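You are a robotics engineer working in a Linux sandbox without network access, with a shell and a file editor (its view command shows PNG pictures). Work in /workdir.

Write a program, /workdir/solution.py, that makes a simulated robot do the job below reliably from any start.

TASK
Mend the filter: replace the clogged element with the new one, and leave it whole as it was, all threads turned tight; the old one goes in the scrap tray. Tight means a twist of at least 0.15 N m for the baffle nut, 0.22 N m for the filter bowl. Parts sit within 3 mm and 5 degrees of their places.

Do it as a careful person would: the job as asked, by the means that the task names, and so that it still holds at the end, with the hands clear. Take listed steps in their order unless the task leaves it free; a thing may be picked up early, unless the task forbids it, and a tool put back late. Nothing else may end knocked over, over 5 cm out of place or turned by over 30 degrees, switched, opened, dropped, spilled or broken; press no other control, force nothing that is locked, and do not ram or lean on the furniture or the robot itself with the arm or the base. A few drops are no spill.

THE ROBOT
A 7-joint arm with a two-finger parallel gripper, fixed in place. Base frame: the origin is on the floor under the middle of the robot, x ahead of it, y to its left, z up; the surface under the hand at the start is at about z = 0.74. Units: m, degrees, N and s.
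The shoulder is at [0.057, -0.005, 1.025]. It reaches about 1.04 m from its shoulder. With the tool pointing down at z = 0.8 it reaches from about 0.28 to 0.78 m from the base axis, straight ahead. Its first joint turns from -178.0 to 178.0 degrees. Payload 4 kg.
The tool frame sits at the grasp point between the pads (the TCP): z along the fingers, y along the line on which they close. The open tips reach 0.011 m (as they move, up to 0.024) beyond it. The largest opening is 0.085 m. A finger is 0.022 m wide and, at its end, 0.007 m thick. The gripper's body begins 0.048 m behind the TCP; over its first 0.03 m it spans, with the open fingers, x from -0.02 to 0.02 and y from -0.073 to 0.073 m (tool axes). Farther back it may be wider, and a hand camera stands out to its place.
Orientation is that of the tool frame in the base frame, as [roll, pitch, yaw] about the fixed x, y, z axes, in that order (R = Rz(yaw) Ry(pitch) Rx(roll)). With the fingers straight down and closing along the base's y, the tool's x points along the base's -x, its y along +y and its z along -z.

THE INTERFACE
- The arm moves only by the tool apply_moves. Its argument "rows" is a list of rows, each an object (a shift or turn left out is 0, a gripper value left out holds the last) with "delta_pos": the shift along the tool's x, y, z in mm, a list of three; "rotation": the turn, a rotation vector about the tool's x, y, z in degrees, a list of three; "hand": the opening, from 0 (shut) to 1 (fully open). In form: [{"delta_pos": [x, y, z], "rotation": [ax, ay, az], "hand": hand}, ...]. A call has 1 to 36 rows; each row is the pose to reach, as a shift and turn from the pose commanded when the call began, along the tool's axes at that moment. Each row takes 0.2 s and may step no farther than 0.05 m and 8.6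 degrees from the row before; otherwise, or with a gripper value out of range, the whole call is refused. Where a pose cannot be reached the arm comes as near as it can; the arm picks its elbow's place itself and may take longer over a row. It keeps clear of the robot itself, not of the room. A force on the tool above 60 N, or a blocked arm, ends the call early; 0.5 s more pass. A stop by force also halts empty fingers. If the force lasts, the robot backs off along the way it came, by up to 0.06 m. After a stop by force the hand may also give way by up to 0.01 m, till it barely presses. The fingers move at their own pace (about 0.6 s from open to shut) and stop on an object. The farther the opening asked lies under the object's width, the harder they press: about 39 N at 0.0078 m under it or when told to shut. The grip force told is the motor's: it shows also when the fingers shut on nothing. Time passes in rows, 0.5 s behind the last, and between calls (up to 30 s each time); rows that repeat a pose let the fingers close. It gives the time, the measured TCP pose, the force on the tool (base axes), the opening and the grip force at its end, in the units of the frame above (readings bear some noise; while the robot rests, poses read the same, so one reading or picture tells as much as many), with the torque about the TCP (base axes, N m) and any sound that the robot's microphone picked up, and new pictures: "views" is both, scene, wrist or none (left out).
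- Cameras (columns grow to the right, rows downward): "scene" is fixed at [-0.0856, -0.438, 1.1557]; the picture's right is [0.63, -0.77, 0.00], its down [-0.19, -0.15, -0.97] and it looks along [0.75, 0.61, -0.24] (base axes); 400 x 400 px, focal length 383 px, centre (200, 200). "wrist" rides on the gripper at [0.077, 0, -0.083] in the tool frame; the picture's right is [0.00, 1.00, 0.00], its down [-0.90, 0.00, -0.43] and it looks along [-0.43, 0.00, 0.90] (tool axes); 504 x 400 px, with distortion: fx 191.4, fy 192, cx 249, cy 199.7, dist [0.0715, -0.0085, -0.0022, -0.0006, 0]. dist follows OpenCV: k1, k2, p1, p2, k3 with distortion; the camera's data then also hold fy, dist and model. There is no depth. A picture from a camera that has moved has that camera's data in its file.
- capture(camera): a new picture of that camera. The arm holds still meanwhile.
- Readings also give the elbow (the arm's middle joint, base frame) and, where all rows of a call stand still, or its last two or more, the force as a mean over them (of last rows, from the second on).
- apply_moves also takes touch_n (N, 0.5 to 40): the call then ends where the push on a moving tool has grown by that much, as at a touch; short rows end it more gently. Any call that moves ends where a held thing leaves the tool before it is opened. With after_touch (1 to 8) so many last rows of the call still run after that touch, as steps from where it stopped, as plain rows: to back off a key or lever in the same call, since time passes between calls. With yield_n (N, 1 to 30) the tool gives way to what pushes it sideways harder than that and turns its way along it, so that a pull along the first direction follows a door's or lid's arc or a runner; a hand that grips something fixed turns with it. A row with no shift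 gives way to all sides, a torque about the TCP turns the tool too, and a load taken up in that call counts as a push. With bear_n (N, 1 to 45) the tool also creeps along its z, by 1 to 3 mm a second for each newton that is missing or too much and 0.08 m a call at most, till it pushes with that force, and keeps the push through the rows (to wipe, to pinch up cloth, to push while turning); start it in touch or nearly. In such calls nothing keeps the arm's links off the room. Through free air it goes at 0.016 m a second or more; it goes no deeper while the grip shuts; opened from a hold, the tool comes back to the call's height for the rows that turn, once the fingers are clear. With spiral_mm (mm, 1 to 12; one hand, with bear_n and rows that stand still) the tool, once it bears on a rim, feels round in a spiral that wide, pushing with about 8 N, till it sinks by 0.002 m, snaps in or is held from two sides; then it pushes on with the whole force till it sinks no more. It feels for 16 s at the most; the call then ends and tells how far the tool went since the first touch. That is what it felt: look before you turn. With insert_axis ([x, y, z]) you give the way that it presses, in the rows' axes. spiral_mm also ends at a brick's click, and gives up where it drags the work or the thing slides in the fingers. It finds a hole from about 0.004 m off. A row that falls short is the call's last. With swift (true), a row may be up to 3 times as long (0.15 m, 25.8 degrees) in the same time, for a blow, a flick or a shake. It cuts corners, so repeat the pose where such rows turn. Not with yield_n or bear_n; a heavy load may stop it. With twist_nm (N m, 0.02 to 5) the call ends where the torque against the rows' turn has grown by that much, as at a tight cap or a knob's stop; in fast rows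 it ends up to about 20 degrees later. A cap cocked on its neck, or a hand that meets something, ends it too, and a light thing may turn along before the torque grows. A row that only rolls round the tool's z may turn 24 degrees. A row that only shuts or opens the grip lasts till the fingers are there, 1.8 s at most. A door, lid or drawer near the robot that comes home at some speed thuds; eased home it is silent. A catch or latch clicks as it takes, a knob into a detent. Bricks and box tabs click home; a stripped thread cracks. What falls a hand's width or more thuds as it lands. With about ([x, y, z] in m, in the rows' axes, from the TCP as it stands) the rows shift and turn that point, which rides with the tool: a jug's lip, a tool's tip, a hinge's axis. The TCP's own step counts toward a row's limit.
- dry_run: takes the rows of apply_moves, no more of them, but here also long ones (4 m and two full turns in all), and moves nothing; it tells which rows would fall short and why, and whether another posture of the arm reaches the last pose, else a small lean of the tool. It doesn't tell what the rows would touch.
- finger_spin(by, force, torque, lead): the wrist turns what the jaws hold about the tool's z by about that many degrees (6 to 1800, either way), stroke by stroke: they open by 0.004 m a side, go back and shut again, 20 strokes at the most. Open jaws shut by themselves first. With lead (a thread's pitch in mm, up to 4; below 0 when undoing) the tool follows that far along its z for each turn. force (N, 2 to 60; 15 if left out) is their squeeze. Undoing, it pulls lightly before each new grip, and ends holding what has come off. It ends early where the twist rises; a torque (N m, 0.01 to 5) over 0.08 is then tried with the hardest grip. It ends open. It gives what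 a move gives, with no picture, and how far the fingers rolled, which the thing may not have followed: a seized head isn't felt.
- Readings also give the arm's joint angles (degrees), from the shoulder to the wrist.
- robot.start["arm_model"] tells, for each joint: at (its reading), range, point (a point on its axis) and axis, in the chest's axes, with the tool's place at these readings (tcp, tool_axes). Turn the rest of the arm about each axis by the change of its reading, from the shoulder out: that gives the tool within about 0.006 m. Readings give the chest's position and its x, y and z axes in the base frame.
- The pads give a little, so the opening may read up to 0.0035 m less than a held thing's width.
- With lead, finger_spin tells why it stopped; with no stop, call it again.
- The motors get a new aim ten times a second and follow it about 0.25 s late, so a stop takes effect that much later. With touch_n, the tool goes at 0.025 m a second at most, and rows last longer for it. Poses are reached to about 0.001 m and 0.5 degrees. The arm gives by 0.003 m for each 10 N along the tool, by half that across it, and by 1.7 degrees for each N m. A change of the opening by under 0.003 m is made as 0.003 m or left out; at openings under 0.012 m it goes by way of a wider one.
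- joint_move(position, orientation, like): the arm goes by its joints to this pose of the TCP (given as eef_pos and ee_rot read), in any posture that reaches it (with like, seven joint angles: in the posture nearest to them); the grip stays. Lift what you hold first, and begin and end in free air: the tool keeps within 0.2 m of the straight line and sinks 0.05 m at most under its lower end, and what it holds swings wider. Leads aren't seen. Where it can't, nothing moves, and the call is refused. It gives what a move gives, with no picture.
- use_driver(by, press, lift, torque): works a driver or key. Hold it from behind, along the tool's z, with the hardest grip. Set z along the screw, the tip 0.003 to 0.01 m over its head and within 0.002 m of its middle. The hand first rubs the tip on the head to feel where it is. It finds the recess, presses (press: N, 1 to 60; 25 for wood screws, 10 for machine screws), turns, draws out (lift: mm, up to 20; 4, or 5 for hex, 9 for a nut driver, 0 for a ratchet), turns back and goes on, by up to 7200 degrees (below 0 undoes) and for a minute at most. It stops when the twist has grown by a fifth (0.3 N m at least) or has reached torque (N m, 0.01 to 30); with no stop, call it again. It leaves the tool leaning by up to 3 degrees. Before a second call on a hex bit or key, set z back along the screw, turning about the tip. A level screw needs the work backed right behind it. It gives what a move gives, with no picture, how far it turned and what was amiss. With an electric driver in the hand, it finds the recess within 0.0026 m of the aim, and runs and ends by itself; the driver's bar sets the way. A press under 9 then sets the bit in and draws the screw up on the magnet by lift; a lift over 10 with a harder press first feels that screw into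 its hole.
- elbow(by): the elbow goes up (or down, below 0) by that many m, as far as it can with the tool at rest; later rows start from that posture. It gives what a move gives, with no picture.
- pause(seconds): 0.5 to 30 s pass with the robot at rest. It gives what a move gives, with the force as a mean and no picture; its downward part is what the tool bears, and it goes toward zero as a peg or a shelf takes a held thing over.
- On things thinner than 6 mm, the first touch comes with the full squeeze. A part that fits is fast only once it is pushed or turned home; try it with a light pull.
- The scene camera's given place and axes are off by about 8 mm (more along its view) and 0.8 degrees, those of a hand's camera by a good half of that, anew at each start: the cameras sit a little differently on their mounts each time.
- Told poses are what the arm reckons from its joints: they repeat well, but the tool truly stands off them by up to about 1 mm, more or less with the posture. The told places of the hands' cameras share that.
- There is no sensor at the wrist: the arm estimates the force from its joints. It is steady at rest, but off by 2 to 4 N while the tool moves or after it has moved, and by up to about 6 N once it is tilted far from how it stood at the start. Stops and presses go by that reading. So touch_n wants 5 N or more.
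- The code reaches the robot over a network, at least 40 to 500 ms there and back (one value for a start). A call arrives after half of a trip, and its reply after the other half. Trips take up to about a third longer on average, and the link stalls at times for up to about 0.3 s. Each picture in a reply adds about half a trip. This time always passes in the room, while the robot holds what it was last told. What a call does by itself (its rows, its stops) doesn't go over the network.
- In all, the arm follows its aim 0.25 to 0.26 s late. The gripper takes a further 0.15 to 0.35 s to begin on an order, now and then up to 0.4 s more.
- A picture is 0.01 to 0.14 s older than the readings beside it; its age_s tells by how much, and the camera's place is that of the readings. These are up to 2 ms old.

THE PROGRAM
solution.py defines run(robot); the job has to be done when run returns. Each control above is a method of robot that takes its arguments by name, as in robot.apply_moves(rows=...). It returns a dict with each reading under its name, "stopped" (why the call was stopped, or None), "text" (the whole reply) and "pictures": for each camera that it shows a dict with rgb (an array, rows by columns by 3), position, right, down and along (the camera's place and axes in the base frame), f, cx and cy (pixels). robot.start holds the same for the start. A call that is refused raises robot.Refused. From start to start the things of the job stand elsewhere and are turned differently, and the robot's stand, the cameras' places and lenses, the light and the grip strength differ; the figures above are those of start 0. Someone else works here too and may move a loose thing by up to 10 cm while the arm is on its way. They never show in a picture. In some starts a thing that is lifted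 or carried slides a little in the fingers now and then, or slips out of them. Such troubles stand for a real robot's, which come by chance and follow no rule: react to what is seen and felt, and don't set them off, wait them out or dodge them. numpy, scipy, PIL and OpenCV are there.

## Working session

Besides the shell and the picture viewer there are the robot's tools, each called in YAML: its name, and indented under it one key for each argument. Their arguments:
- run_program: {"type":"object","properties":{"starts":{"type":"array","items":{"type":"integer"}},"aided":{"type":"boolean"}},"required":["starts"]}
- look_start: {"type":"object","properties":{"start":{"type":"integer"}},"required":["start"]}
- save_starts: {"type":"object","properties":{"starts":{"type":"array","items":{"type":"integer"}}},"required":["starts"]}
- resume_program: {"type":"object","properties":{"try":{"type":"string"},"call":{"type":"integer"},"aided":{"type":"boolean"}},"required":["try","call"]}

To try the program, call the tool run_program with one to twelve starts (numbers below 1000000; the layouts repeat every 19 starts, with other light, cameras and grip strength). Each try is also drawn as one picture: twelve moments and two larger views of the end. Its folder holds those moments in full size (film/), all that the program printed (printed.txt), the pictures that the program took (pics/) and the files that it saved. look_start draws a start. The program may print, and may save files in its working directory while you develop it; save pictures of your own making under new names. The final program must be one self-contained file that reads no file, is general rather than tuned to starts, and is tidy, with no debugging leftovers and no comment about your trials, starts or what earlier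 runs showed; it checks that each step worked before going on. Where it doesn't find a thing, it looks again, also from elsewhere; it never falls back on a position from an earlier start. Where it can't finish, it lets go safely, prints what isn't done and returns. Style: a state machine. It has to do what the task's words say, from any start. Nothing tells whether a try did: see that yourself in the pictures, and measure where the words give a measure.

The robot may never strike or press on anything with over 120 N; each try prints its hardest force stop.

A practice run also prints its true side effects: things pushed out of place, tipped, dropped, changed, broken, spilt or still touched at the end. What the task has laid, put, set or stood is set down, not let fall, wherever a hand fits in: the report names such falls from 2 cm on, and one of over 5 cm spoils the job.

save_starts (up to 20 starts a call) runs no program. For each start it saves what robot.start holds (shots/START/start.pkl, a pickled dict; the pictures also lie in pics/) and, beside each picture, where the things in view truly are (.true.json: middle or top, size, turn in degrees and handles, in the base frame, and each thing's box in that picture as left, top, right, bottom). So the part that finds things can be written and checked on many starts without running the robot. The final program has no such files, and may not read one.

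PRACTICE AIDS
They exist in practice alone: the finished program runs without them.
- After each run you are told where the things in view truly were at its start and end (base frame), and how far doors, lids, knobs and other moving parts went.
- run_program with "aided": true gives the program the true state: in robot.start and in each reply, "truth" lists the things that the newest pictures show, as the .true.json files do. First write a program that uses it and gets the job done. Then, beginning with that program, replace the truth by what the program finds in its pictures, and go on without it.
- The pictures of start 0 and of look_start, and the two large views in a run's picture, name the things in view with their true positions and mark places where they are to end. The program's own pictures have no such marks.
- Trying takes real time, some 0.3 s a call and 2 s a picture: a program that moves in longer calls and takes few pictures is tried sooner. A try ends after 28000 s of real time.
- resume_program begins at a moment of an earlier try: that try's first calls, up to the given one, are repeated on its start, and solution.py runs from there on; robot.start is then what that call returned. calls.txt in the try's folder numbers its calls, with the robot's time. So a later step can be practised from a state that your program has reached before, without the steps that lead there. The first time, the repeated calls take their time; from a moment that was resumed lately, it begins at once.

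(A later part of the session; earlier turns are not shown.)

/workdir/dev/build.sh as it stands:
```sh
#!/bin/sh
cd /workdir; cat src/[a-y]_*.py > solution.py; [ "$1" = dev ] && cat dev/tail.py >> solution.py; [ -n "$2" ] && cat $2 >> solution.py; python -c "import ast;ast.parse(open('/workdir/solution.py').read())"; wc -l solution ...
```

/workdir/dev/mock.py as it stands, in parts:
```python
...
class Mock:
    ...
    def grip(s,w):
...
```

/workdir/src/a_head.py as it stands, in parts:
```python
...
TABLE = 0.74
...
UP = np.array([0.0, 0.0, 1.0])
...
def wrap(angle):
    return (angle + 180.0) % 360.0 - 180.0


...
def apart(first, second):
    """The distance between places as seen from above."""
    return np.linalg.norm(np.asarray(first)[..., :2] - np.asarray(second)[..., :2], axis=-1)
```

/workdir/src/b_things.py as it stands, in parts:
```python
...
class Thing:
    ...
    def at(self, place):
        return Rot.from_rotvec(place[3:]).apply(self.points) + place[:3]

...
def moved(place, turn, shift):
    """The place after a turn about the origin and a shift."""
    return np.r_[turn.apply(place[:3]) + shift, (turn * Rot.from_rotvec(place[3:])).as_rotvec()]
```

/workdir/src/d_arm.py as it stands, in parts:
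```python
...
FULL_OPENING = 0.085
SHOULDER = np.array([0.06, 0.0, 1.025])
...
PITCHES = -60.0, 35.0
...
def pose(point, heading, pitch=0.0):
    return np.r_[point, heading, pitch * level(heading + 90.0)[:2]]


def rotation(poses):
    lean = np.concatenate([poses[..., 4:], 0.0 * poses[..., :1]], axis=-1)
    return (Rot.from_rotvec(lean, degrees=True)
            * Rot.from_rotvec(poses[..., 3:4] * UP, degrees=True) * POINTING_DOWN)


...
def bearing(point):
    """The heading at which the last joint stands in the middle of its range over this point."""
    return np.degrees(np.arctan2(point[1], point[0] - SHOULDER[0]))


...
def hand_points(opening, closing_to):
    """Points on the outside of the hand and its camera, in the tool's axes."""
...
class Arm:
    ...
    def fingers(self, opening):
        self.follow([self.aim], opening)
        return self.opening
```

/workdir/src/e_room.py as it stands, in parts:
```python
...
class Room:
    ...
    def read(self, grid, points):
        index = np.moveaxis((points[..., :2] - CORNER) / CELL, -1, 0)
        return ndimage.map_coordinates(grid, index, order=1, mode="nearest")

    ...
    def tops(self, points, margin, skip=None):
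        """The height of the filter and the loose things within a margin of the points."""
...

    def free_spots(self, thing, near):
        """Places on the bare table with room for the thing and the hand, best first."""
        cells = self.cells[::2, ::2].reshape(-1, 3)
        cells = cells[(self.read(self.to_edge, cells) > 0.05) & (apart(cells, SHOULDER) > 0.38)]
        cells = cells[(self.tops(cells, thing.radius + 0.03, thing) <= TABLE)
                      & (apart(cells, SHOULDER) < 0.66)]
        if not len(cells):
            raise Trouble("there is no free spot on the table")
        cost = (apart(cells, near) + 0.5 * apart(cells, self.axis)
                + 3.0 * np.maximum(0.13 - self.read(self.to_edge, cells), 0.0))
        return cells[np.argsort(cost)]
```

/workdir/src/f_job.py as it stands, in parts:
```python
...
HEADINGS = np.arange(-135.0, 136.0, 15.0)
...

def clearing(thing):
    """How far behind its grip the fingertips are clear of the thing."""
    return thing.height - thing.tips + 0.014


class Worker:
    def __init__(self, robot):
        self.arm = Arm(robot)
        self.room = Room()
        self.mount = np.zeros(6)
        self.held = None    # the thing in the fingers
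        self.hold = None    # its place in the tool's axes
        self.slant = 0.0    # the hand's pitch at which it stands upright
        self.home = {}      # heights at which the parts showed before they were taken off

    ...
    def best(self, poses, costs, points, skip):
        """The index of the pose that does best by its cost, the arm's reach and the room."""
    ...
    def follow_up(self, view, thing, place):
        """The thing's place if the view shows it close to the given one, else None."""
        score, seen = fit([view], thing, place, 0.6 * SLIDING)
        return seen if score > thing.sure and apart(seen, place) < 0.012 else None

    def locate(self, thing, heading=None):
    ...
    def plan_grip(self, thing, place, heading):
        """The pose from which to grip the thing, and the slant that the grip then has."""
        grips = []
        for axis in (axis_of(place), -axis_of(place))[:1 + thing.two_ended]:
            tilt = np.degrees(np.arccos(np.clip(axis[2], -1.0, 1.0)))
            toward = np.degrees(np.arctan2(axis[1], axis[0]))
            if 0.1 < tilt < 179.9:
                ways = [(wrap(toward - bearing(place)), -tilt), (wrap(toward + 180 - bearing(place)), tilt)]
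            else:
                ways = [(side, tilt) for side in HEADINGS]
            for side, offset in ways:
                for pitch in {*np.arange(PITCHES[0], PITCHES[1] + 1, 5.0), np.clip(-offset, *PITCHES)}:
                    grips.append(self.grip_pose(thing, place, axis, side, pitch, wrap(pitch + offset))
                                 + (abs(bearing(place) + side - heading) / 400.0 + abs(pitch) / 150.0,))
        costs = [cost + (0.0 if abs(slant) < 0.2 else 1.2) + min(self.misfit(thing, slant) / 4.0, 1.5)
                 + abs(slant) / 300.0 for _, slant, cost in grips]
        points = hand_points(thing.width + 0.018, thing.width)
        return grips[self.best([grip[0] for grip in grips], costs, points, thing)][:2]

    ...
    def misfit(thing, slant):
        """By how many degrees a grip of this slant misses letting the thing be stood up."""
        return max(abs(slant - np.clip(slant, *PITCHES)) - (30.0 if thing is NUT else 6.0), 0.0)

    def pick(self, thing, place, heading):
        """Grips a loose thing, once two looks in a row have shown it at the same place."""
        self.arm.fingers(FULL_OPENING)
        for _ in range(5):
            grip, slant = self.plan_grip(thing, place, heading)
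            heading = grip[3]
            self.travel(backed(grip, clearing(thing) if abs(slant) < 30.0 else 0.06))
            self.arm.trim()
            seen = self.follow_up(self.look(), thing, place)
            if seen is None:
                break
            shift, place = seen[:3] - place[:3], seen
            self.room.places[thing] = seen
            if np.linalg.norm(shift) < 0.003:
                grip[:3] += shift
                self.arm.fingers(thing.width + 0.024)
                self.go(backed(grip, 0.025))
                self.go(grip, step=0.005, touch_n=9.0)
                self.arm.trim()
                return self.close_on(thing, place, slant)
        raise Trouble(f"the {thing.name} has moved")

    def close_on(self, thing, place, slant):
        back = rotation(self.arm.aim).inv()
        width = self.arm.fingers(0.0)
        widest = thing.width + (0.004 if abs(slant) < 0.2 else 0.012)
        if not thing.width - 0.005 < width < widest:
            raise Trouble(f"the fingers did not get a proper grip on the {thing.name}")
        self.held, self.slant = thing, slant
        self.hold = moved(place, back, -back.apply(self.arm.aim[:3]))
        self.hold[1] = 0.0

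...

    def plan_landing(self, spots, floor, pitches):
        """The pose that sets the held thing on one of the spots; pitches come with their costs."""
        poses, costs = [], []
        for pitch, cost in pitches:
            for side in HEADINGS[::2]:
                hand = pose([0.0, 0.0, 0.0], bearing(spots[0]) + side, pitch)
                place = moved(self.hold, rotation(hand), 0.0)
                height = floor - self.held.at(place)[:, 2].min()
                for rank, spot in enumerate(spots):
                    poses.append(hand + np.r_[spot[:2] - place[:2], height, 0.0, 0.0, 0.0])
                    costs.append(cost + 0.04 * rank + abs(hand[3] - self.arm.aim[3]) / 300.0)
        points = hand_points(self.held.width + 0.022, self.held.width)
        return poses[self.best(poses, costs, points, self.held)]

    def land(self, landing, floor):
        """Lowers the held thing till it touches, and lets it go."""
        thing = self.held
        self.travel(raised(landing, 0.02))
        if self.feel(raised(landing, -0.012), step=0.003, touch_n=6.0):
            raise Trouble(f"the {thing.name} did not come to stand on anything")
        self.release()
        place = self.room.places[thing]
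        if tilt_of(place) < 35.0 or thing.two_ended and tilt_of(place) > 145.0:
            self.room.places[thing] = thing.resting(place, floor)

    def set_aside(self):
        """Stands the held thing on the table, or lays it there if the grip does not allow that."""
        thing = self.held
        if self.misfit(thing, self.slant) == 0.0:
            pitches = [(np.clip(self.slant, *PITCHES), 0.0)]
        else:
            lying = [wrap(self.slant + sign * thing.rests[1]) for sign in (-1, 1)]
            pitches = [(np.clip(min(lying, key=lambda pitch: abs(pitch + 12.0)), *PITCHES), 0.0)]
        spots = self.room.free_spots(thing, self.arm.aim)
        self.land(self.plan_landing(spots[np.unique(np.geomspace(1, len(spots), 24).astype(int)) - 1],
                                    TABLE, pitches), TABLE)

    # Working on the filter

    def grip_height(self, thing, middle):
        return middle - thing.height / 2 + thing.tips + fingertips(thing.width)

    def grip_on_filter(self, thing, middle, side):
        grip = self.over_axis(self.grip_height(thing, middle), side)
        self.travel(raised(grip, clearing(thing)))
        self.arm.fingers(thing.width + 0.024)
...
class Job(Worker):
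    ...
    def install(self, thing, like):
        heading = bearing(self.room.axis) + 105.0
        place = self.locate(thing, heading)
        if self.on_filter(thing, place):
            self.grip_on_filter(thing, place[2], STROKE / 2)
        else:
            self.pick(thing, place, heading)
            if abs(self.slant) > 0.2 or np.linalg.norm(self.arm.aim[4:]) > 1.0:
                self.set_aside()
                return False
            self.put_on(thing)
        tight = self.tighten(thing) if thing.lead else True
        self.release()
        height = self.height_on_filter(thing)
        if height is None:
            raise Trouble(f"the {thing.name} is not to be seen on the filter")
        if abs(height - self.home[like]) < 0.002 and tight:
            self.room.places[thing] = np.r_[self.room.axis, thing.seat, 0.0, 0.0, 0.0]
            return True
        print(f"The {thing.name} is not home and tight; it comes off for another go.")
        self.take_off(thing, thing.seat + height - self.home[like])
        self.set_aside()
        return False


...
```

```bash
cd /workdir/src && python - <<'E'
s=open('f_job.py').read()
s=s.replace('''def clearing(thing):''','''def swept(opening, closing_to):
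    """The hand's points along its last stretch toward a thing."""
    points = hand_points(opening, closing_to)
    return np.vstack([points - UP * back for back in (0.0, 0.03, 0.06)])


def clearing(thing):''')
s=s.replace("points = hand_points(thing.width + 0.018, thing.width)","points = swept(thing.width + 0.018, thing.width)")
s=s.replace("points = hand_points(self.held.width + 0.022, self.held.width)","points = swept(self.held.width + 0.022, self.held.width)")
s=s.replace('''        return seen if score > thing.sure and apart(seen, place) < 0.012 else None
''','''        shift = apart(seen, place)
        return seen if shift < 0.012 and score > thing.sure * (0.6 if shift < 0.003 else 1.0) else None
''')
a=s.index("    def plan_landing"); b=s.index("    def land(")
s=s[:a]+'''    def plan_landing(self, spots, floor, pitches, sides=HEADINGS[::2]):
        """The pose that sets the held thing on one of the spots; pitches come with their costs."""
        poses, costs = [], []
        for pitch, cost in pitches:
            for side in sides:
                hand = pose([0.0, 0.0, 0.0], bearing(spots[0]) + side, pitch)
                place = moved(self.hold, rotation(hand), 0.0)
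                height = floor - self.held.at(place)[:, 2].min()
                for rank, spot in enumerate(spots):
                    poses.append(hand + np.r_[spot[:2] - place[:2], height, 0.0, 0.0, 0.0])
                    costs.append(cost + 0.04 * rank + abs(hand[3] - self.arm.aim[3]) / 300.0)
        points = swept(self.held.width + 0.022, self.held.width)
        return poses[self.best(poses, costs, points, self.held)]

'''+s[b:]
a=s.index("        if self.misfit(thing, self.slant) == 0.0:"); b=s.index("    # Working on the filter")
s=s[:a]+'''        if self.misfit(thing, self.slant) == 0.0:
            pitch, elbow_room, sides = self.slant, 0.03, HEADINGS[::2]
        else:
            lying = [wrap(self.slant + sign * thing.rests[1]) for sign in (-1, 1)]
            pitch, elbow_room, sides = min(lying, key=lambda pitch: abs(pitch + 12.0)), 0.15, (-90.0, 90.0)
        spots = self.room.free_spots(thing, self.arm.aim, elbow_room)
        spots = spots[np.unique(np.geomspace(1, len(spots), 24).astype(int)) - 1]
        self.land(self.plan_landing(spots, TABLE, [(np.clip(pitch, *PITCHES), 0.0)], sides), TABLE)

'''+s[b:]
s=s.replace("        heading = bearing(self.room.axis) + 105.0\n","        heading = bearing(self.room.axis) + 105.0\n")
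s=s.replace("            grip, slant = self.plan_grip(thing, place, heading)\n            heading = grip[3]","            grip, slant = self.plan_grip(thing, place, heading)\n            heading = grip[3]")
s=s.replace("        self.arm.fingers(FULL_OPENING)\n        for _ in range(5):","        self.arm.fingers(FULL_OPENING)\n        heading -= 70.0 * (self.misses % 4)\n        self.misses += 1\n        for _ in range(5):")
s=s.replace("        self.held, self.slant = thing, slant\n","        self.held, self.slant, self.misses = thing, slant, 0\n")
s=s.replace("        self.home = {} ","        self.misses = 0     # picks that have failed in a row\n        self.home = {} ")
open('f_job.py','w').write(s)
s=open('e_room.py').read()
s=s.replace('def free_spots(self, thing, near):','def free_spots(self, thing, near, elbow_room):')
s=s.replace('''                + 3.0 * np.maximum(0.13 - self.read(self.to_edge, cells), 0.0))
''','''                + 3.0 * np.maximum(0.13 - self.read(self.to_edge, cells), 0.0)
                + 0.5 * (self.tops(cells, thing.radius + elbow_room, thing) > TABLE + 0.02)
                + 20.0 * elbow_room * np.maximum(apart(cells, SHOULDER) - 0.55, 0.0))
''')
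open('e_room.py','w').write(s)
E
cd ../dev; ./build.sh dev; (python mock.py 0.05 11 12 13 14 15 16 17 > /tmp/o1 2>&1 &  python mock.py 0.05 18 19 20 21 22 23 24 > /tmp/o2 2>&1; wait); cat /tmp/o1 /tmp/o2 | grep -v "mock drop\|slipped\|mended" | cut -c1-220
```

```text
1099 solution.py
== 11 ok=True t=747 pics=58 drops=8 cpu=24 0 []
== 12 ok=True t=535 pics=38 drops=2 cpu=14 0 []
== 13 ok=True t=514 pics=37 drops=3 cpu=15 0 []
[165] fit the new element: the new element has moved
[228] tighten the nut: a move ended early (out of reach)
[240] tighten the nut: a move ended early (out of reach)
[253] tighten the nut: a move ended early (out of reach)
[267] tighten the nut: a move ended early (out of reach)
[280] tighten the nut: a move ended early (out of reach)
[292] tighten the nut: a move ended early (out of reach)
[305] tighten the nut: a move ended early (out of reach)
[319] tighten the nut: a move ended early (out of reach)
[332] tighten the nut: a move ended early (out of reach)
[344] tighten the nut: a move ended early (out of reach)
[357] tighten the nut: a move ended early (out of reach)
[371] tighten the nut: a move ended early (out of reach)
[375] Not done: tighten the nut, tighten the bowl
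== 14 ok=False t=639 pics=74 drops=5 cpu=28 0 []
== 15 ok=True t=771 pics=61 drops=7 cpu=26 0 []
== 16 ok=True t=568 pics=42 drops=2 cpu=18 0 []
[494] Not done: tighten the nut, tighten the bowl
== 17 ok=False t=874 pics=84 drops=6 cpu=39 0 []
== 18 ok=True t=884 pics=73 drops=10 cpu=33 0 []
== 19 ok=True t=782 pics=62 drops=7 cpu=30 0 []
== 20 ok=True t=554 pics=40 drops=2 cpu=14 2 ['hit 0.003 at [ 0.634 -0.052  0.766]', 'hit 0.003 at [ 0.634 -0.052  0.766]']
== 21 ok=True t=860 pics=71 drops=11 cpu=35 0 []
== 22 ok=True t=494 pics=34 drops=1 cpu=11 0 []
== 23 ok=True t=957 pics=76 drops=8 cpu=44 0 []
== 24 ok=True t=748 pics=58 drops=8 cpu=25 5 ['hit 0.003 at [0.594 0.021 0.773]', 'hit 0.017 at [0.597 0.02  0.769]', 'hit 0.017 at [0.597 0.02  0.769]']
```

run_program:
  starts: [8,13,18,1,12,16]
  aided: true

```text
start 8: the program ran to its end; ended at 15 s after 3 calls; force stops 0; side effects: none; picture: runs/018_start8/film.png
truly, at the start (base frame, m): element middle [0.617, 0.138, 0.765], turned -123.0 degrees; filter bowl middle [0.668, -0.098, 0.846], turned -90.0 degrees; scrap tray top [0.712, 0.308, 0.744], turned 94.0 degrees
truly, at the end (base frame, m): element middle [0.617, 0.138, 0.765], turned -123.0 degrees; filter bowl middle [0.668, -0.098, 0.846], turned -90.0 degrees; scrap tray top [0.712, 0.308, 0.744], turned 94.0 degrees; air filter leaflet middle [0.897, -0.014, 0.873], turned -100.0 degrees
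[3] Traceback (most recent call last):
  File "solution.py", line 1096, in run
    try: L.job.run()
         ~~~~~~~~~^^
  File "solution.py", line 908, in run
    if step():
       ~~~~^^
  File "solution.py", line 942, in survey
    self.views.append(View(self.arm.call("capture", camera="wrist"), self.mount))
                           ~~~~~~~~~~~~~^^^^^^^^^^^^^^^^^^^^^^^^^^^
  File "solution.py", line 379, in call
    self.reply = getattr(self.robot, control)(**arguments)
                 ~~~~~~~~~~~~~~~~~~~~~~~~~~~~^^^^^^^^^^^^^
  File "solution.py", line 1077, in call
    line = f"{s.n} {r['time']:.0f} {tag} {(a.here*[1000,1000,1000,1,1,1]).round(1).tolist()}"
                    ~^^^^^^^^
KeyError: 'time'

start 13: the program ran to its end; ended at 4 s after 3 calls; force stops 0; side effects: none; picture: runs/018_start13/film.png
truly, at the start (base frame, m): element middle [0.851, 0.001, 0.765], turned 14.0 degrees; filter bowl middle [0.668, -0.148, 0.846], turned -90.0 degrees
truly, at the end (base frame, m): element middle [0.851, 0.001, 0.765], turned 14.0 degrees; filter bowl middle [0.668, -0.148, 0.846], turned -90.0 degrees; scrap tray top [0.656, 0.054, 0.744], turned -129.0 degrees; scrap tray middle [0.656, 0.054, 0.757], turned -129.0 degrees
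[3] Traceback (most recent call last):
  File "solution.py", line 1096, in run
    try: L.job.run()
         ~~~~~~~~~^^
  File "solution.py", line 908, in run
    if step():
       ~~~~^^
  File "solution.py", line 942, in survey
    self.views.append(View(self.arm.call("capture", camera="wrist"), self.mount))
                           ~~~~~~~~~~~~~^^^^^^^^^^^^^^^^^^^^^^^^^^^
  File "solution.py", line 379, in call
    self.reply = getattr(self.robot, control)(**arguments)
                 ~~~~~~~~~~~~~~~~~~~~~~~~~~~~^^^^^^^^^^^^^
  File "solution.py", line 1077, in call
    line = f"{s.n} {r['time']:.0f} {tag} {(a.here*[1000,1000,1000,1,1,1]).round(1).tolist()}"
                    ~^^^^^^^^
KeyError: 'time'

start 18: the program ran to its end; ended at 14 s after 3 calls; force stops 0; side effects: none; picture: runs/018_start18/film.png
truly, at the start (base frame, m): element middle [0.759, 0.17, 0.765], turned 142.0 degrees; filter bowl middle [0.718, -0.098, 0.846], turned -90.0 degrees
truly, at the end (base frame, m): element middle [0.759, 0.17, 0.765], turned 142.0 degrees; filter bowl middle [0.718, -0.098, 0.846], turned -90.0 degrees; scrap tray top [0.806, 0.024, 0.744], turned -142.0 degrees; scrap tray middle [0.806, 0.024, 0.757], turned -142.0 degrees
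[3] Traceback (most recent call last):
  File "solution.py", line 1096, in run
    try: L.job.run()
         ~~~~~~~~~^^
  File "solution.py", line 908, in run
    if step():
       ~~~~^^
  File "solution.py", line 942, in survey
    self.views.append(View(self.arm.call("capture", camera="wrist"), self.mount))
                           ~~~~~~~~~~~~~^^^^^^^^^^^^^^^^^^^^^^^^^^^
  File "solution.py", line 379, in call
    self.reply = getattr(self.robot, control)(**arguments)
                 ~~~~~~~~~~~~~~~~~~~~~~~~~~~~^^^^^^^^^^^^^
  File "solution.py", line 1077, in call
    line = f"{s.n} {r['time']:.0f} {tag} {(a.here*[1000,1000,1000,1,1,1]).round(1).tolist()}"
                    ~^^^^^^^^
KeyError: 'time'

start 1: the program ran to its end; ended at 5 s after 3 calls; force stops 0; side effects: none; picture: runs/018_start1/film.png
truly, at the start (base frame, m): element middle [0.7, -0.088, 0.765], turned 177.0 degrees; filter bowl middle [0.618, -0.098, 0.846], turned -90.0 degrees; scrap tray top [0.619, 0.077, 0.744], turned 120.0 degrees
truly, at the end (base frame, m): element middle [0.7, -0.088, 0.765], turned 177.0 degrees; filter bowl middle [0.618, -0.098, 0.846], turned -90.0 degrees; scrap tray top [0.619, 0.077, 0.744], turned 120.0 degrees; scrap tray middle [0.619, 0.077, 0.757], turned 120.0 degrees
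[3] Traceback (most recent call last):
  File "solution.py", line 1096, in run
    try: L.job.run()
         ~~~~~~~~~^^
  File "solution.py", line 908, in run
    if step():
       ~~~~^^
  File "solution.py", line 942, in survey
    self.views.append(View(self.arm.call("capture", camera="wrist"), self.mount))
                           ~~~~~~~~~~~~~^^^^^^^^^^^^^^^^^^^^^^^^^^^
  File "solution.py", line 379, in call
    self.reply = getattr(self.robot, control)(**arguments)
                 ~~~~~~~~~~~~~~~~~~~~~~~~~~~~^^^^^^^^^^^^^
  File "solution.py", line 1077, in call
    line = f"{s.n} {r['time']:.0f} {tag} {(a.here*[1000,1000,1000,1,1,1]).round(1).tolist()}"
                    ~^^^^^^^^
KeyError: 'time'

start 12: the program ran to its end; ended at 14 s after 3 calls; force stops 0; side effects: none; picture: runs/018_start12/film.png
truly, at the start (base frame, m): element middle [0.595, 0.14, 0.765], turned 150.0 degrees; filter bowl middle [0.568, -0.198, 0.846], turned -90.0 degrees; scrap tray top [0.549, -0.025, 0.744], turned 37.0 degrees; scrap tray middle [0.549, -0.025, 0.757], turned 37.0 degrees
truly, at the end (base frame, m): element middle [0.595, 0.14, 0.765], turned 150.0 degrees; filter bowl middle [0.568, -0.198, 0.846], turned -90.0 degrees; scrap tray top [0.549, -0.025, 0.744], turned 37.0 degrees; scrap tray middle [0.549, -0.025, 0.757], turned 37.0 degrees; air filter leaflet middle [0.789, 0.0, 0.873], turned -94.0 degrees
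[3] Traceback (most recent call last):
  File "solution.py", line 1096, in run
    try: L.job.run()
         ~~~~~~~~~^^
  File "solution.py", line 908, in run
    if step():
       ~~~~^^
  File "solution.py", line 942, in survey
    self.views.append(View(self.arm.call("capture", camera="wrist"), self.mount))
                           ~~~~~~~~~~~~~^^^^^^^^^^^^^^^^^^^^^^^^^^^
  File "solution.py", line 379, in call
    self.reply = getattr(self.robot, control)(**arguments)
                 ~~~~~~~~~~~~~~~~~~~~~~~~~~~~^^^^^^^^^^^^^
  File "solution.py", line 1077, in call
    line = f"{s.n} {r['time']:.0f} {tag} {(a.here*[1000,1000,1000,1,1,1]).round(1).tolist()}"
                    ~^^^^^^^^
KeyError: 'time'

start 16: the program ran to its end; ended at 7 s after 3 calls; force stops 0; side effects: none; picture: runs/018_start16/film.png
truly, at the start (base frame, m): element middle [0.701, 0.108, 0.765], turned 0.0 degrees; filter bowl middle [0.668, -0.198, 0.846], turned -90.0 degrees; scrap tray top [0.751, -0.076, 0.744], turned -168.0 degrees
truly, at the end (base frame, m): element middle [0.701, 0.108, 0.765], turned 0.0 degrees; filter bowl middle [0.668, -0.198, 0.846], turned -90.0 degrees; scrap tray top [0.751, -0.076, 0.744], turned -168.0 degrees; scrap tray middle [0.751, -0.076, 0.757], turned -168.0 degrees
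[3] Traceback (most recent call last):
  File "solution.py", line 1096, in run
    try: L.job.run()
         ~~~~~~~~~^^
  File "solution.py", line 908, in run
    if step():
       ~~~~^^
  File "solution.py", line 942, in survey
    self.views.append(View(self.arm.call("capture", camera="wrist"), self.mount))
                           ~~~~~~~~~~~~~^^^^^^^^^^^^^^^^^^^^^^^^^^^
  File "solution.py", line 379, in call
    self.reply = getattr(self.robot, control)(**arguments)
                 ~~~~~~~~~~~~~~~~~~~~~~~~~~~~^^^^^^^^^^^^^
  File "solution.py", line 1077, in call
    line = f"{s.n} {r['time']:.0f} {tag} {(a.here*[1000,1000,1000,1,1,1]).round(1).tolist()}"
                    ~^^^^^^^^
KeyError: 'time'
```

```bash
ls -ld --time-style=full-iso /workdir/runs/018* | cut -c30-
```

```text
 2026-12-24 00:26:50.634287645 +0000 /workdir/runs/018_start1
 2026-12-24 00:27:27.962285968 +0000 /workdir/runs/018_start12
 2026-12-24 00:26:49.522287695 +0000 /workdir/runs/018_start13
 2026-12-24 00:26:52.838287546 +0000 /workdir/runs/018_start16
 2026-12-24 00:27:28.498285944 +0000 /workdir/runs/018_start18
 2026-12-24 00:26:59.778287234 +0000 /workdir/runs/018_start8
```

```bash
cd /workdir; ls; wc -l src/*; cat src/a_head.py src/b_things.py src/c_vision.py
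```

```text
dev
pics
runs
shots
solution.py
src
start0
   37 src/a_head.py
   80 src/b_things.py
  155 src/c_vision.py
  152 src/d_arm.py
   91 src/e_room.py
  541 src/f_job.py
 1056 total
"""Replaces the clogged element of an air filter, guided by the wrist camera and by touch.

The job is a state machine (see Job). Every state first finds out where its part is, so after
a slip or any other trouble the same state is simply entered again.
"""
from dataclasses import dataclass

import cv2
import numpy as np
from scipy import ndimage
from scipy.optimize import least_squares
from scipy.spatial.transform import Rotation as Rot

TABLE = 0.74
FILTER_HEAD = TABLE + 0.052
TRAY_FLOOR = TABLE + 0.004
UP = np.array([0.0, 0.0, 1.0])


class Trouble(Exception):
    """A step did not work out."""


def wrap(angle):
    return (angle + 180.0) % 360.0 - 180.0


def level(azimuth):
    """The level unit vector at this azimuth."""
    return np.array([np.cos(np.radians(azimuth)), np.sin(np.radians(azimuth)), 0.0])


def apart(first, second):
    """The distance between places as seen from above."""
    return np.linalg.norm(np.asarray(first)[..., :2] - np.asarray(second)[..., :2], axis=-1)


# ---------------------------------------------------------------------------------------------
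# The things. A place is a thing's middle and its turn as a rotation vector.

def turned(height, *profile):
    """Points on a round body, from (height above its foot, radius) pairs."""
    return np.array([level(azimuth) * radius + UP * (above - height / 2)
                     for above, radius in profile for azimuth in range(0, 360, 18)])


def boxed(height, *profile):
    """Points on a box with rounded corners, from (height, half width, half length) triples."""
    return np.array([np.sign(level(azimuth)) * [width - 0.008, length - 0.008, 0.0]
                     + 0.008 * level(azimuth) + UP * (above - height / 2)
                     for above, width, length in profile for azimuth in range(15, 360, 30)])


@dataclass(eq=False)
class Thing:
    name: str
    height: float
    outlines: list          # (colour, points) of each convex patch; the first is searched for
    rests: tuple = (0.0,)   # tilts at which it can lie still
    width: float = 0.0      # where it is gripped
    tips: float = 0.0       # height of the fingertips above its foot in an upright grip
    seat: float = 0.0       # height of its middle when it is home on the filter
    lead: float = 0.0       # of its thread, per turn
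    two_ended: bool = False
    sure: float = 0.42      # the match from which it counts as seen

    def __post_init__(self):
        self.points = np.vstack([points for _, points in self.outlines])
        self.radius = np.linalg.norm(self.points[:, :2], axis=1).max()

    def at(self, place):
        return Rot.from_rotvec(place[3:]).apply(self.points) + place[:3]

    def resting(self, xy, floor, tilt=0.0, azimuth=0.0):
        """Its place on a floor, with its top tilted toward the azimuth."""
        turn = Rot.from_euler("yz", [tilt, azimuth], degrees=True)
        return np.r_[xy[:2], floor - turn.apply(self.points)[:, 2].min(), turn.as_rotvec()]


def element(name, colour):
    return Thing(name, 0.05, [(colour, turned(0.05, (0.0, 0.0145), (0.05, 0.0145)))],
                 rests=(0.0, 90.0), width=0.029, tips=0.026, seat=FILTER_HEAD + 0.025,
                 two_ended=True)


DRAIN = FILTER_HEAD + 0.102
DOME = (0.083, 0.027), (0.091, 0.02), (0.096, 0.006)
BOWL = Thing("filter bowl", 0.107,
             [("brass", turned(0.107, (0.097, 0.0055), (0.107, 0.0055))),
              ("black", turned(0.107, (0.0, 0.029), (0.006, 0.029))),
              ("pale", turned(0.107, *DOME)),
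              ("pale", turned(0.107, (0.024, 0.027), *DOME)),
              ("solid", turned(0.107, (0.0, 0.029), (0.024, 0.029), *DOME))],
             rests=(0.0, 92.0), width=0.054, tips=0.049, seat=FILTER_HEAD + 0.0535, lead=0.002,
             sure=0.26)
NUT = Thing("baffle nut", 0.02,
            [("black", turned(0.02, (0.0, 0.018), (0.004, 0.018), (0.02, 0.0135)))],
            rests=(0.0, 106.0, 180.0), width=0.0275, tips=0.0055, seat=FILTER_HEAD + 0.06,
            lead=0.001)
OLD = element("clogged element", "brown")
NEW = element("new element", "pale")
TRAY = Thing("scrap tray", 0.035, [("red", boxed(0.035, (0.0, 0.047, 0.062), (0.035, 0.05, 0.065)))])


def axis_of(place):
    return Rot.from_rotvec(place[3:]).apply(UP)


def tilt_of(place):
    return np.degrees(np.arccos(np.clip(axis_of(place)[2], -1.0, 1.0)))


def moved(place, turn, shift):
    """The place after a turn about the origin and a shift."""
    return np.r_[turn.apply(place[:3]) + shift, (turn * Rot.from_rotvec(place[3:])).as_rotvec()]


# ---------------------------------------------------------------------------------------------
# Seeing: colours are taken relative to the table's, and things are fitted by their outlines.

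FINGER_ROW = 235
COARSE, FINE = 3.0, 1.3
COMPASS = np.array([level(azimuth)[:2] for azimuth in range(0, 360, 15)])


def ramp(value, none, full):
    return np.clip((value - none) / (full - none), 0.0, 1.0)


def colour_maps(rgb):
    """How well each pixel fits each colour, from 0 to 1."""
    picture = cv2.GaussianBlur(rgb.astype(np.float32), (0, 0), 0.6) + 4.0
    red, green, blue = np.moveaxis(picture, 2, 0)
    cloth = (green > 1.1 * red) & (green > 0.9 * blue) & (green > 50.0)
    if cloth.mean() < 0.01:
        raise Trouble("the table is not in view")
    red, light, blue = np.moveaxis(picture / np.median(picture[cloth], axis=0), 2, 0)
    warm, cold = np.log(red / light), np.log(blue / light)
    table = ramp(abs(warm), 0.16, 0.06) * ramp(abs(cold), 0.2, 0.1) * ramp(light, 0.25, 0.35)
    grey = ramp(warm, 0.05, 0.16) * ramp(warm, 0.42, 0.32)
    return {"table": table,
            "solid": 1.0 - table,
            "pale": grey * ramp(light, 0.5, 0.75) * ramp(cold, 0.27, 0.19) * ramp(cold, -0.2, -0.1),
            "black": np.maximum(grey * ramp(light, 0.66, 0.48),
                                ramp(light, 0.36, 0.24) * ramp(warm, 0.5, 0.35)),
            "brown": (ramp(warm, 0.2, 0.38) * ramp(warm, 0.95, 0.65) * ramp(cold, 0.02, -0.08)
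                      * ramp(cold, -0.45, -0.3)),
            "brass": ramp(cold, -0.1, -0.4) * ramp(warm, 0.05, 0.18) * ramp(light, 0.35, 0.55),
            "red": ramp(warm, 0.45, 0.95)}


class View:
    """A wrist picture. The mount, shared by all views, corrects the camera's told place."""

    def __init__(self, reply, mount):
        self.camera = reply["pictures"]["wrist"]
        self.tool = Rot.from_euler("xyz", reply["ee_rot"], degrees=True)
        self.focal = np.array([self.camera["f"], self.camera["fy"]])
        self.centre = np.array([self.camera["cx"], self.camera["cy"]])
        self.colours = colour_maps(self.camera["rgb"])
        self.blurred = {}
        self.remount(mount)

    def remount(self, mount):
        camera = self.camera
        self.eye = camera["position"] + self.tool.apply(mount[:3])
        self.axes = Rot.from_rotvec(self.tool.apply(mount[3:])).apply(
            [camera["right"], camera["down"], camera["along"]])
        return self

    def distort(self, flat):
        k1, k2, p1, p2, k3 = self.camera["dist"]
        x, y = flat[..., 0], flat[..., 1]
        r2 = np.minimum(x * x + y * y, 4.0)
        gain = 1.0 + r2 * (k1 + r2 * (k2 + r2 * k3))
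        return np.stack([x * gain + 2 * p1 * x * y + p2 * (r2 + 2 * x * x),
                         y * gain + 2 * p2 * x * y + p1 * (r2 + 2 * y * y)], axis=-1)

    def project(self, points):
        seen = (np.asarray(points) - self.eye) @ self.axes.T
        flat = seen[..., :2] / np.maximum(seen[..., 2:], 1e-3)
        return self.distort(flat) * self.focal + self.centre

    def at_height(self, pixels, height):
        """Where the pixels' rays come down to this height."""
        bent = (pixels - self.centre) / self.focal
        flat = bent.copy()
        for _ in range(12):
            flat += 0.85 * (bent - self.distort(flat))
        rays = np.c_[flat, np.ones(len(flat))] @ self.axes
        return self.eye + rays * ((height - self.eye[2]) / np.minimum(rays[:, 2:], -0.01))

    def sample(self, colour, pixels, blur):
        if (colour, blur) not in self.blurred:
            self.blurred[colour, blur] = cv2.GaussianBlur(
                self.colours[colour].astype(np.float32), (0, 0), blur)
        where = np.clip(pixels, -9.0, 9999.0).reshape(len(pixels), -1, 2).astype(np.float32)
        values = cv2.remap(self.blurred[colour, blur], where, None, cv2.INTER_LINEAR,
                           borderMode=cv2.BORDER_REPLICATE)
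        return values.reshape(pixels.shape[:-1])

    def shows(self, points):
        """Whether the points lie in the part of the picture that the fingers never cover."""
        pixels = self.project(points)
        return np.all((pixels > 2) & (pixels < [self.camera["rgb"].shape[1] - 3, FINGER_ROW]), axis=-1)

    def match(self, thing, places, blur):
        """For each place, the share of the thing's outlines along which its colours end."""
        turns = Rot.from_rotvec(places[:, 3:]).as_matrix().transpose(0, 2, 1)
        total = 0.0
        for colour, points in thing.outlines:
            pixels = self.project(points @ turns + places[:, None, :3])
            corners = np.take_along_axis(pixels, (pixels @ COMPASS.T).argmax(axis=1)[..., None], 1)
            edges = np.roll(corners, -1, axis=1) - corners
            lengths = np.linalg.norm(edges, axis=2) + 1e-6
            outward = (blur * edges[..., ::-1] * [1, -1] / lengths[..., None])[:, :, None]
            spots = corners[:, :, None] + edges[:, :, None] * np.array([[0.17], [0.5], [0.83]])
            fall = (self.sample(colour, spots - outward, blur)
                    - self.sample(colour, spots + outward, blur)).mean(axis=2)
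            total += (fall * lengths).sum(axis=1) / lengths.sum(axis=1)
        return total / (0.68 * len(thing.outlines))

    def guesses(self, thing, floor, tilt):
        """Places at which the thing would explain some patch of its first colour."""
        colour, points = thing.outlines[0]
        patches = cv2.blur(self.colours[colour], (3, 3))[:FINGER_ROW] > 0.6
        depth = cv2.distanceTransform(patches.astype(np.uint8), cv2.DIST_L2, 3)
        rows, columns = np.nonzero(patches & (depth >= ndimage.maximum_filter(depth, 5)))
        _, spaced = np.unique(rows // 4 * 1000 + columns // 4, return_index=True)
        pixels = np.c_[columns, rows][spaced].astype(float)
        places = []
        for azimuth in range(0, 360, 20 if tilt % 180 or thing is TRAY else 360):
            place = thing.resting([0.0, 0.0], floor, tilt, azimuth)
            patch = Rot.from_rotvec(place[3:]).apply(points.mean(axis=0))
            middles = self.at_height(pixels, place[2] + patch[2]) - patch
            places.append(np.c_[middles, np.tile(place[3:], (len(pixels), 1))])
        return np.vstack(places)

    def brass_near(self, point):
        """The middle of the brass patch closest to where the point should show, or None."""
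        brass = self.colours["brass"]
        labels, count = ndimage.label(brass > 0.3)
        sizes = np.bincount(labels.ravel())
        kept = [label for label in range(1, count + 1) if sizes[label] > 20]
        middles = [np.array(middle[::-1]) for middle in ndimage.center_of_mass(brass, labels, kept)]
        expected = self.project(point)
        near = [middle for middle in middles if apart(middle, expected) < 25]
        return min(near, key=lambda middle: apart(middle, expected), default=None)


SLIDING = np.diag([0.006, 0.006, 0.0, 0.0, 0.0, 0.2])
TUMBLING = np.diag([0.006, 0.006, 0.008, 0.25, 0.25, 0.25])


def match(views, thing, places, blur=FINE):
    return np.mean([view.match(thing, np.atleast_2d(places), blur) for view in views], axis=0)


def fit(views, thing, places, freedom, rounds=12):
    """Breeds the places toward the best match; freedom's rows are the ways they may vary."""
    random = np.random.default_rng(0)
    places = np.atleast_2d(places)
    for scale in np.geomspace(1.0, 0.025, rounds):
        best = places[np.argsort(-match(views, thing, places, COARSE if scale > 0.3 else FINE))[:8]]
        parents = np.resize(best, (80, 6))
        steps = scale * random.normal(size=(80, len(freedom))) @ freedom
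        turns = Rot.from_rotvec(steps[:, 3:]) * Rot.from_rotvec(parents[:, 3:])
        places = np.vstack([best, np.c_[parents[:, :3] + steps[:, :3], turns.as_rotvec()]])
    scores = match(views, thing, places)
    return scores.max(), places[scores.argmax()]
```

```bash
cd /workdir; cat src/d_arm.py src/e_room.py
```

```text
# ---------------------------------------------------------------------------------------------
# The arm. A pose is the TCP, the heading of the hand's camera side, and the hand's lean from
# upright as a level rotation vector. Its pitch is that lean, counted toward the camera side.

FULL_OPENING = 0.085
SHOULDER = np.array([0.06, 0.0, 1.025])
UPPER_ARM, FOREARM, HAND = 0.4208, 0.3143, 0.3095
REACH = 0.724
PITCHES = -60.0, 35.0
POINTING_DOWN = Rot.from_euler("x", 180, degrees=True)


def pose(point, heading, pitch=0.0):
    return np.r_[point, heading, pitch * level(heading + 90.0)[:2]]


def rotation(poses):
    lean = np.concatenate([poses[..., 4:], 0.0 * poses[..., :1]], axis=-1)
    return (Rot.from_rotvec(lean, degrees=True)
            * Rot.from_rotvec(poses[..., 3:4] * UP, degrees=True) * POINTING_DOWN)


def raised(hand, height, turn=0.0):
    return hand + [0.0, 0.0, height, turn, 0.0, 0.0]


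def backed(hand, distance):
    """The pose drawn back along the fingers."""
    return hand - np.r_[rotation(hand).apply(UP) * distance, 0.0, 0.0, 0.0]


def bearing(point):
    """The heading at which the last joint stands in the middle of its range over this point."""
    return np.degrees(np.arctan2(point[1], point[0] - SHOULDER[0]))


def strain(poses):
    """How badly each pose suits the arm with its elbow up; 0 within easy reach."""
    turns = rotation(poses)
    fingers, camera_side = turns.apply(UP), turns.apply([1.0, 0.0, 0.0])
    span = poses[:, :3] - HAND * fingers - SHOULDER
    length = np.linalg.norm(span, axis=1, keepdims=True)
    along = span / length
    above = UP - along * along[:, 2:]
    above /= np.linalg.norm(above, axis=1, keepdims=True)
    cosine = np.clip((length ** 2 + FOREARM ** 2 - UPPER_ARM ** 2) / (2 * length * FOREARM), -1, 1)
    forearm = along * cosine - above * np.sqrt(1.0 - cosine ** 2)
    bend = np.arccos(np.clip((forearm * fingers).sum(axis=1), -1.0, 1.0))
    roll = np.arccos(np.clip((forearm * camera_side).sum(axis=1) / (np.sin(bend) + 1e-6), -1, 1))
    excesses = [300.0 * (length[:, 0] - REACH), 30.0 * (0.33 - length[:, 0]),
                0.3 * (np.degrees(bend) - 113.0), 0.03 * (35.0 - np.degrees(bend)),
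                0.05 * (np.degrees(roll) - 138.0)]
    return np.maximum(excesses, 0.0).sum(axis=0)


def within_reach(hand):
    """The pose, drawn in toward the robot as far as it has to be."""
    span = hand[:3] - HAND * rotation(hand).apply(UP) - SHOULDER
    radius = np.sqrt(max((REACH + 0.004) ** 2 - span[2] ** 2, 0.0))
    excess = max(0.0, 1.0 - radius / np.linalg.norm(span[:2]))
    return hand - np.r_[span[:2] * excess, 0.0, 0.0, 0.0, 0.0]


def fingertips(opening):
    """How far the tips reach beyond the TCP."""
    return np.interp(opening, [0.028, 0.054, FULL_OPENING], [0.024, 0.021, 0.011])


def hand_points(opening, closing_to):
    """Points on the outside of the hand and its camera, in the tool's axes."""
    tips = fingertips(closing_to)
    fingers = [[x * half_width, side * (opening / 2 + y * thickness), tips - back]
               for back, thickness, half_width in [(0.0, 0.007, 0.011), (0.012, 0.009, 0.011),
                                                   (0.024, 0.012, 0.011), (0.038, 0.02, 0.013),
                                                   (0.055, 0.028, 0.016), (0.075, 0.031, 0.02)]
               for x in (-1, 0, 1) for y in (0, 1) for side in (-1, 1)]
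    palm = [[x, y, -0.048] for x in (-0.02, 0.0, 0.02) for y in (-0.02, 0.0, 0.02)]
    body = [level(azimuth) * 0.046 - UP * back
            for azimuth in range(0, 360, 30) for back in (0.075, 0.11, 0.16, 0.22, 0.31)]
    camera = [[x, y, z] for x, z in [(0.055, -0.088), (0.075, -0.078), (0.098, -0.068), (0.106, -0.095)]
              for y in np.linspace(-0.045, 0.045, 7)]
    return np.vstack([fingers, palm, body, camera])


class Arm:
    """Runs the robot's relative moves toward poses given in the base frame."""

    def __init__(self, robot):
        self.robot = robot
        self.reply = robot.start
        self.aim = self.here

    @property
    def here(self):
        turn = Rot.from_euler("xyz", self.reply["ee_rot"], degrees=True)
        lean = Rot.align_vectors([turn.apply(UP)], [-UP])[0]
        side = (lean.inv() * turn).apply([1.0, 0.0, 0.0])
        middle = bearing(self.reply["eef_pos"])
        heading = middle + wrap(np.degrees(np.arctan2(side[1], side[0])) - middle)
        return np.r_[self.reply["eef_pos"], heading, lean.as_rotvec(degrees=True)[:2]]

    @property
    def opening(self):
        return self.reply["opening"]

    def call(self, control, **arguments):
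        self.reply = getattr(self.robot, control)(**arguments)
        return self.reply

    def follow(self, path, opening=None, **options):
        """Runs a list of poses, and tells whether the hand came through without a stop."""
        for first in range(0, len(path), 36):
            stretch = path[first:first + 36]
            back = rotation(self.aim).inv()
            rows = [{"delta_pos": (1000 * back.apply(hand[:3] - self.aim[:3])).tolist(),
                     "rotation": (back * rotation(hand)).as_rotvec(degrees=True).tolist()}
                    for hand in stretch]
            if opening is not None:
                rows[0]["hand"] = float(np.clip(opening / FULL_OPENING, 0.0, 1.0))
            self.call("apply_moves", rows=rows, **options)
            if self.reply["stopped"] or "out of reach" in self.reply["text"]:
                self.aim = self.here
                return False
            self.aim = stretch[-1].copy()
        return True

    def move(self, *targets, step=0.03, turn=20.0, **options):
        """Goes straight from target to target, by at most this step and turn in a row."""
        path = [self.aim]
        for target in targets:
            start, change = path[-1], target - path[-1]
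            shift, angle = np.linalg.norm(change[:3]), abs(change[3]) + np.linalg.norm(change[4:])
            only_rolls = not (start[4:].any() or target[4:].any()) and shift < 2e-5 * angle
            count = int(np.ceil(max(shift / step, angle / (turn if only_rolls else min(turn, 8.0)), 1)))
            path += [start + change * row / count for row in range(1, count + 1)]
        return self.follow(path[1:] + path[-1:], **options)

    def trim(self):
        """Takes out what the hand, in free air, stands off its aim."""
        target = self.aim
        for _ in range(2):
            error = np.abs(self.here - target)
            if error[:3].max() < 0.0006 and error[4:].max() < 0.3:
                break
            self.aim = self.here
            self.move(target)

    def fingers(self, opening):
        self.follow([self.aim], opening)
        return self.opening


# ---------------------------------------------------------------------------------------------
# The room: where the table is bare, and how high everything else stands on it.

CELL = 0.01
CORNER = np.array([0.2, -0.95])
FILTER_STEPS = (0.066, TABLE + 0.008), (0.052, FILTER_HEAD + 0.002), (0.027, FILTER_HEAD + 0.014)
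STUD_TIP = FILTER_HEAD + 0.065
TALLEST = 0.29


class Room:
    def __init__(self):
        self.cells = np.dstack([*(np.indices((105, 170)) * CELL + CORNER[:, None, None]),
                                np.full((105, 170), TABLE)])
        self.bare = np.zeros(self.cells.shape[:2], bool)
        self.to_edge = self.into_wall = None
        self.axis = None
        self.places = {}

    def note(self, view):
        """Adds the bare table that a view shows; big unseen stretches count as tall walls."""
        seen = view.sample("table", view.project(self.cells), FINE) > 0.6
        self.bare |= seen & view.shows(self.cells) & (apart(self.cells, view.eye) < 0.6)
        self.bare |= self.tops(self.cells, 0.012) > TABLE
        labels, _ = ndimage.label(self.bare)
        table = labels == 1 + np.bincount(labels.ravel(), minlength=2)[1:].argmax()
        rows, columns = (np.flatnonzero(table.sum(axis=other) > 4) for other in (1, 0))
        if not (len(rows) and len(columns)):
            raise Trouble("the table is not in view")
        walls = ndimage.binary_opening(~table, np.ones((5, 5)))
        self.to_edge = ndimage.distance_transform_edt(~walls) * CELL
        beside = np.zeros(table.shape[1], bool)
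        beside[max(columns[0] - 8, 0):columns[0] + 2] = beside[columns[-1] - 1:columns[-1] + 9] = True
        walls[:rows[0] + 2] = walls[:, beside] = False
        self.into_wall = CELL * (ndimage.distance_transform_edt(walls)
                                 - ndimage.distance_transform_edt(~walls))

    def read(self, grid, points):
        index = np.moveaxis((points[..., :2] - CORNER) / CELL, -1, 0)
        return ndimage.map_coordinates(grid, index, order=1, mode="nearest")

    def outside(self, thing, points):
        """How far the points lie outside the thing, as seen from above."""
        ways = COMPASS[::2] @ Rot.from_rotvec(self.places[thing][5] * UP).as_matrix()[:2, :2].T
        bounds = (thing.at(self.places[thing])[:, :2] @ ways.T).max(axis=0)
        return (points[..., :2] @ ways.T - bounds).max(axis=-1)

    def tops(self, points, margin, skip=None):
        """The height of the filter and the loose things within a margin of the points."""
        tops = np.full(points.shape[:-1], TABLE)
        if self.axis is not None:
            distance = apart(points, self.axis) - margin
            for radius, top in (*FILTER_STEPS, (0.004, STUD_TIP)):
                tops[distance < radius] = top
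        for thing, place in self.places.items():
            if thing is not skip:
                distance = self.outside(thing, points)
                top = thing.at(place)[:, 2].max()
                if thing is TRAY:
                    top = np.where(distance < -0.005 - margin, TRAY_FLOOR, top)
                tops = np.where(distance < margin, np.maximum(tops, top), tops)
        return tops

    def depths(self, points, margin, skip=None):
        """How deep the points lie inside anything; below 0 where they are free."""
        walls = TABLE + np.clip(6.0 * (self.read(self.into_wall, points) + margin), 0.0, TALLEST)
        return np.maximum(walls, self.tops(points, margin, skip)) - points[..., 2]

    def in_tray(self, points):
        return self.outside(TRAY, points) < -0.008 if TRAY in self.places else points[..., 0] < 0.0

    def could_hold(self, thing, places):
        """Whether the thing can be at each of these places."""
        return ((self.read(self.to_edge, places) > 0.004) & (places[:, 2] > TABLE + 0.004)
                & (self.tops(places, -0.004, thing) < places[:, 2] + 0.012))

    def free_spots(self, thing, near, elbow_room):
        """Places on the bare table with room for the thing and the hand, best first."""
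        cells = self.cells[::2, ::2].reshape(-1, 3)
        cells = cells[(self.read(self.to_edge, cells) > 0.05) & (apart(cells, SHOULDER) > 0.38)]
        cells = cells[(self.tops(cells, thing.radius + 0.03, thing) <= TABLE)
                      & (apart(cells, SHOULDER) < 0.66)]
        if not len(cells):
            raise Trouble("there is no free spot on the table")
        cost = (apart(cells, near) + 0.5 * apart(cells, self.axis)
                + 3.0 * np.maximum(0.13 - self.read(self.to_edge, cells), 0.0)
                + 0.5 * (self.tops(cells, thing.radius + elbow_room, thing) > TABLE + 0.02)
                + 20.0 * elbow_room * np.maximum(apart(cells, SHOULDER) - 0.55, 0.0))
        return cells[np.argsort(cost)]
```

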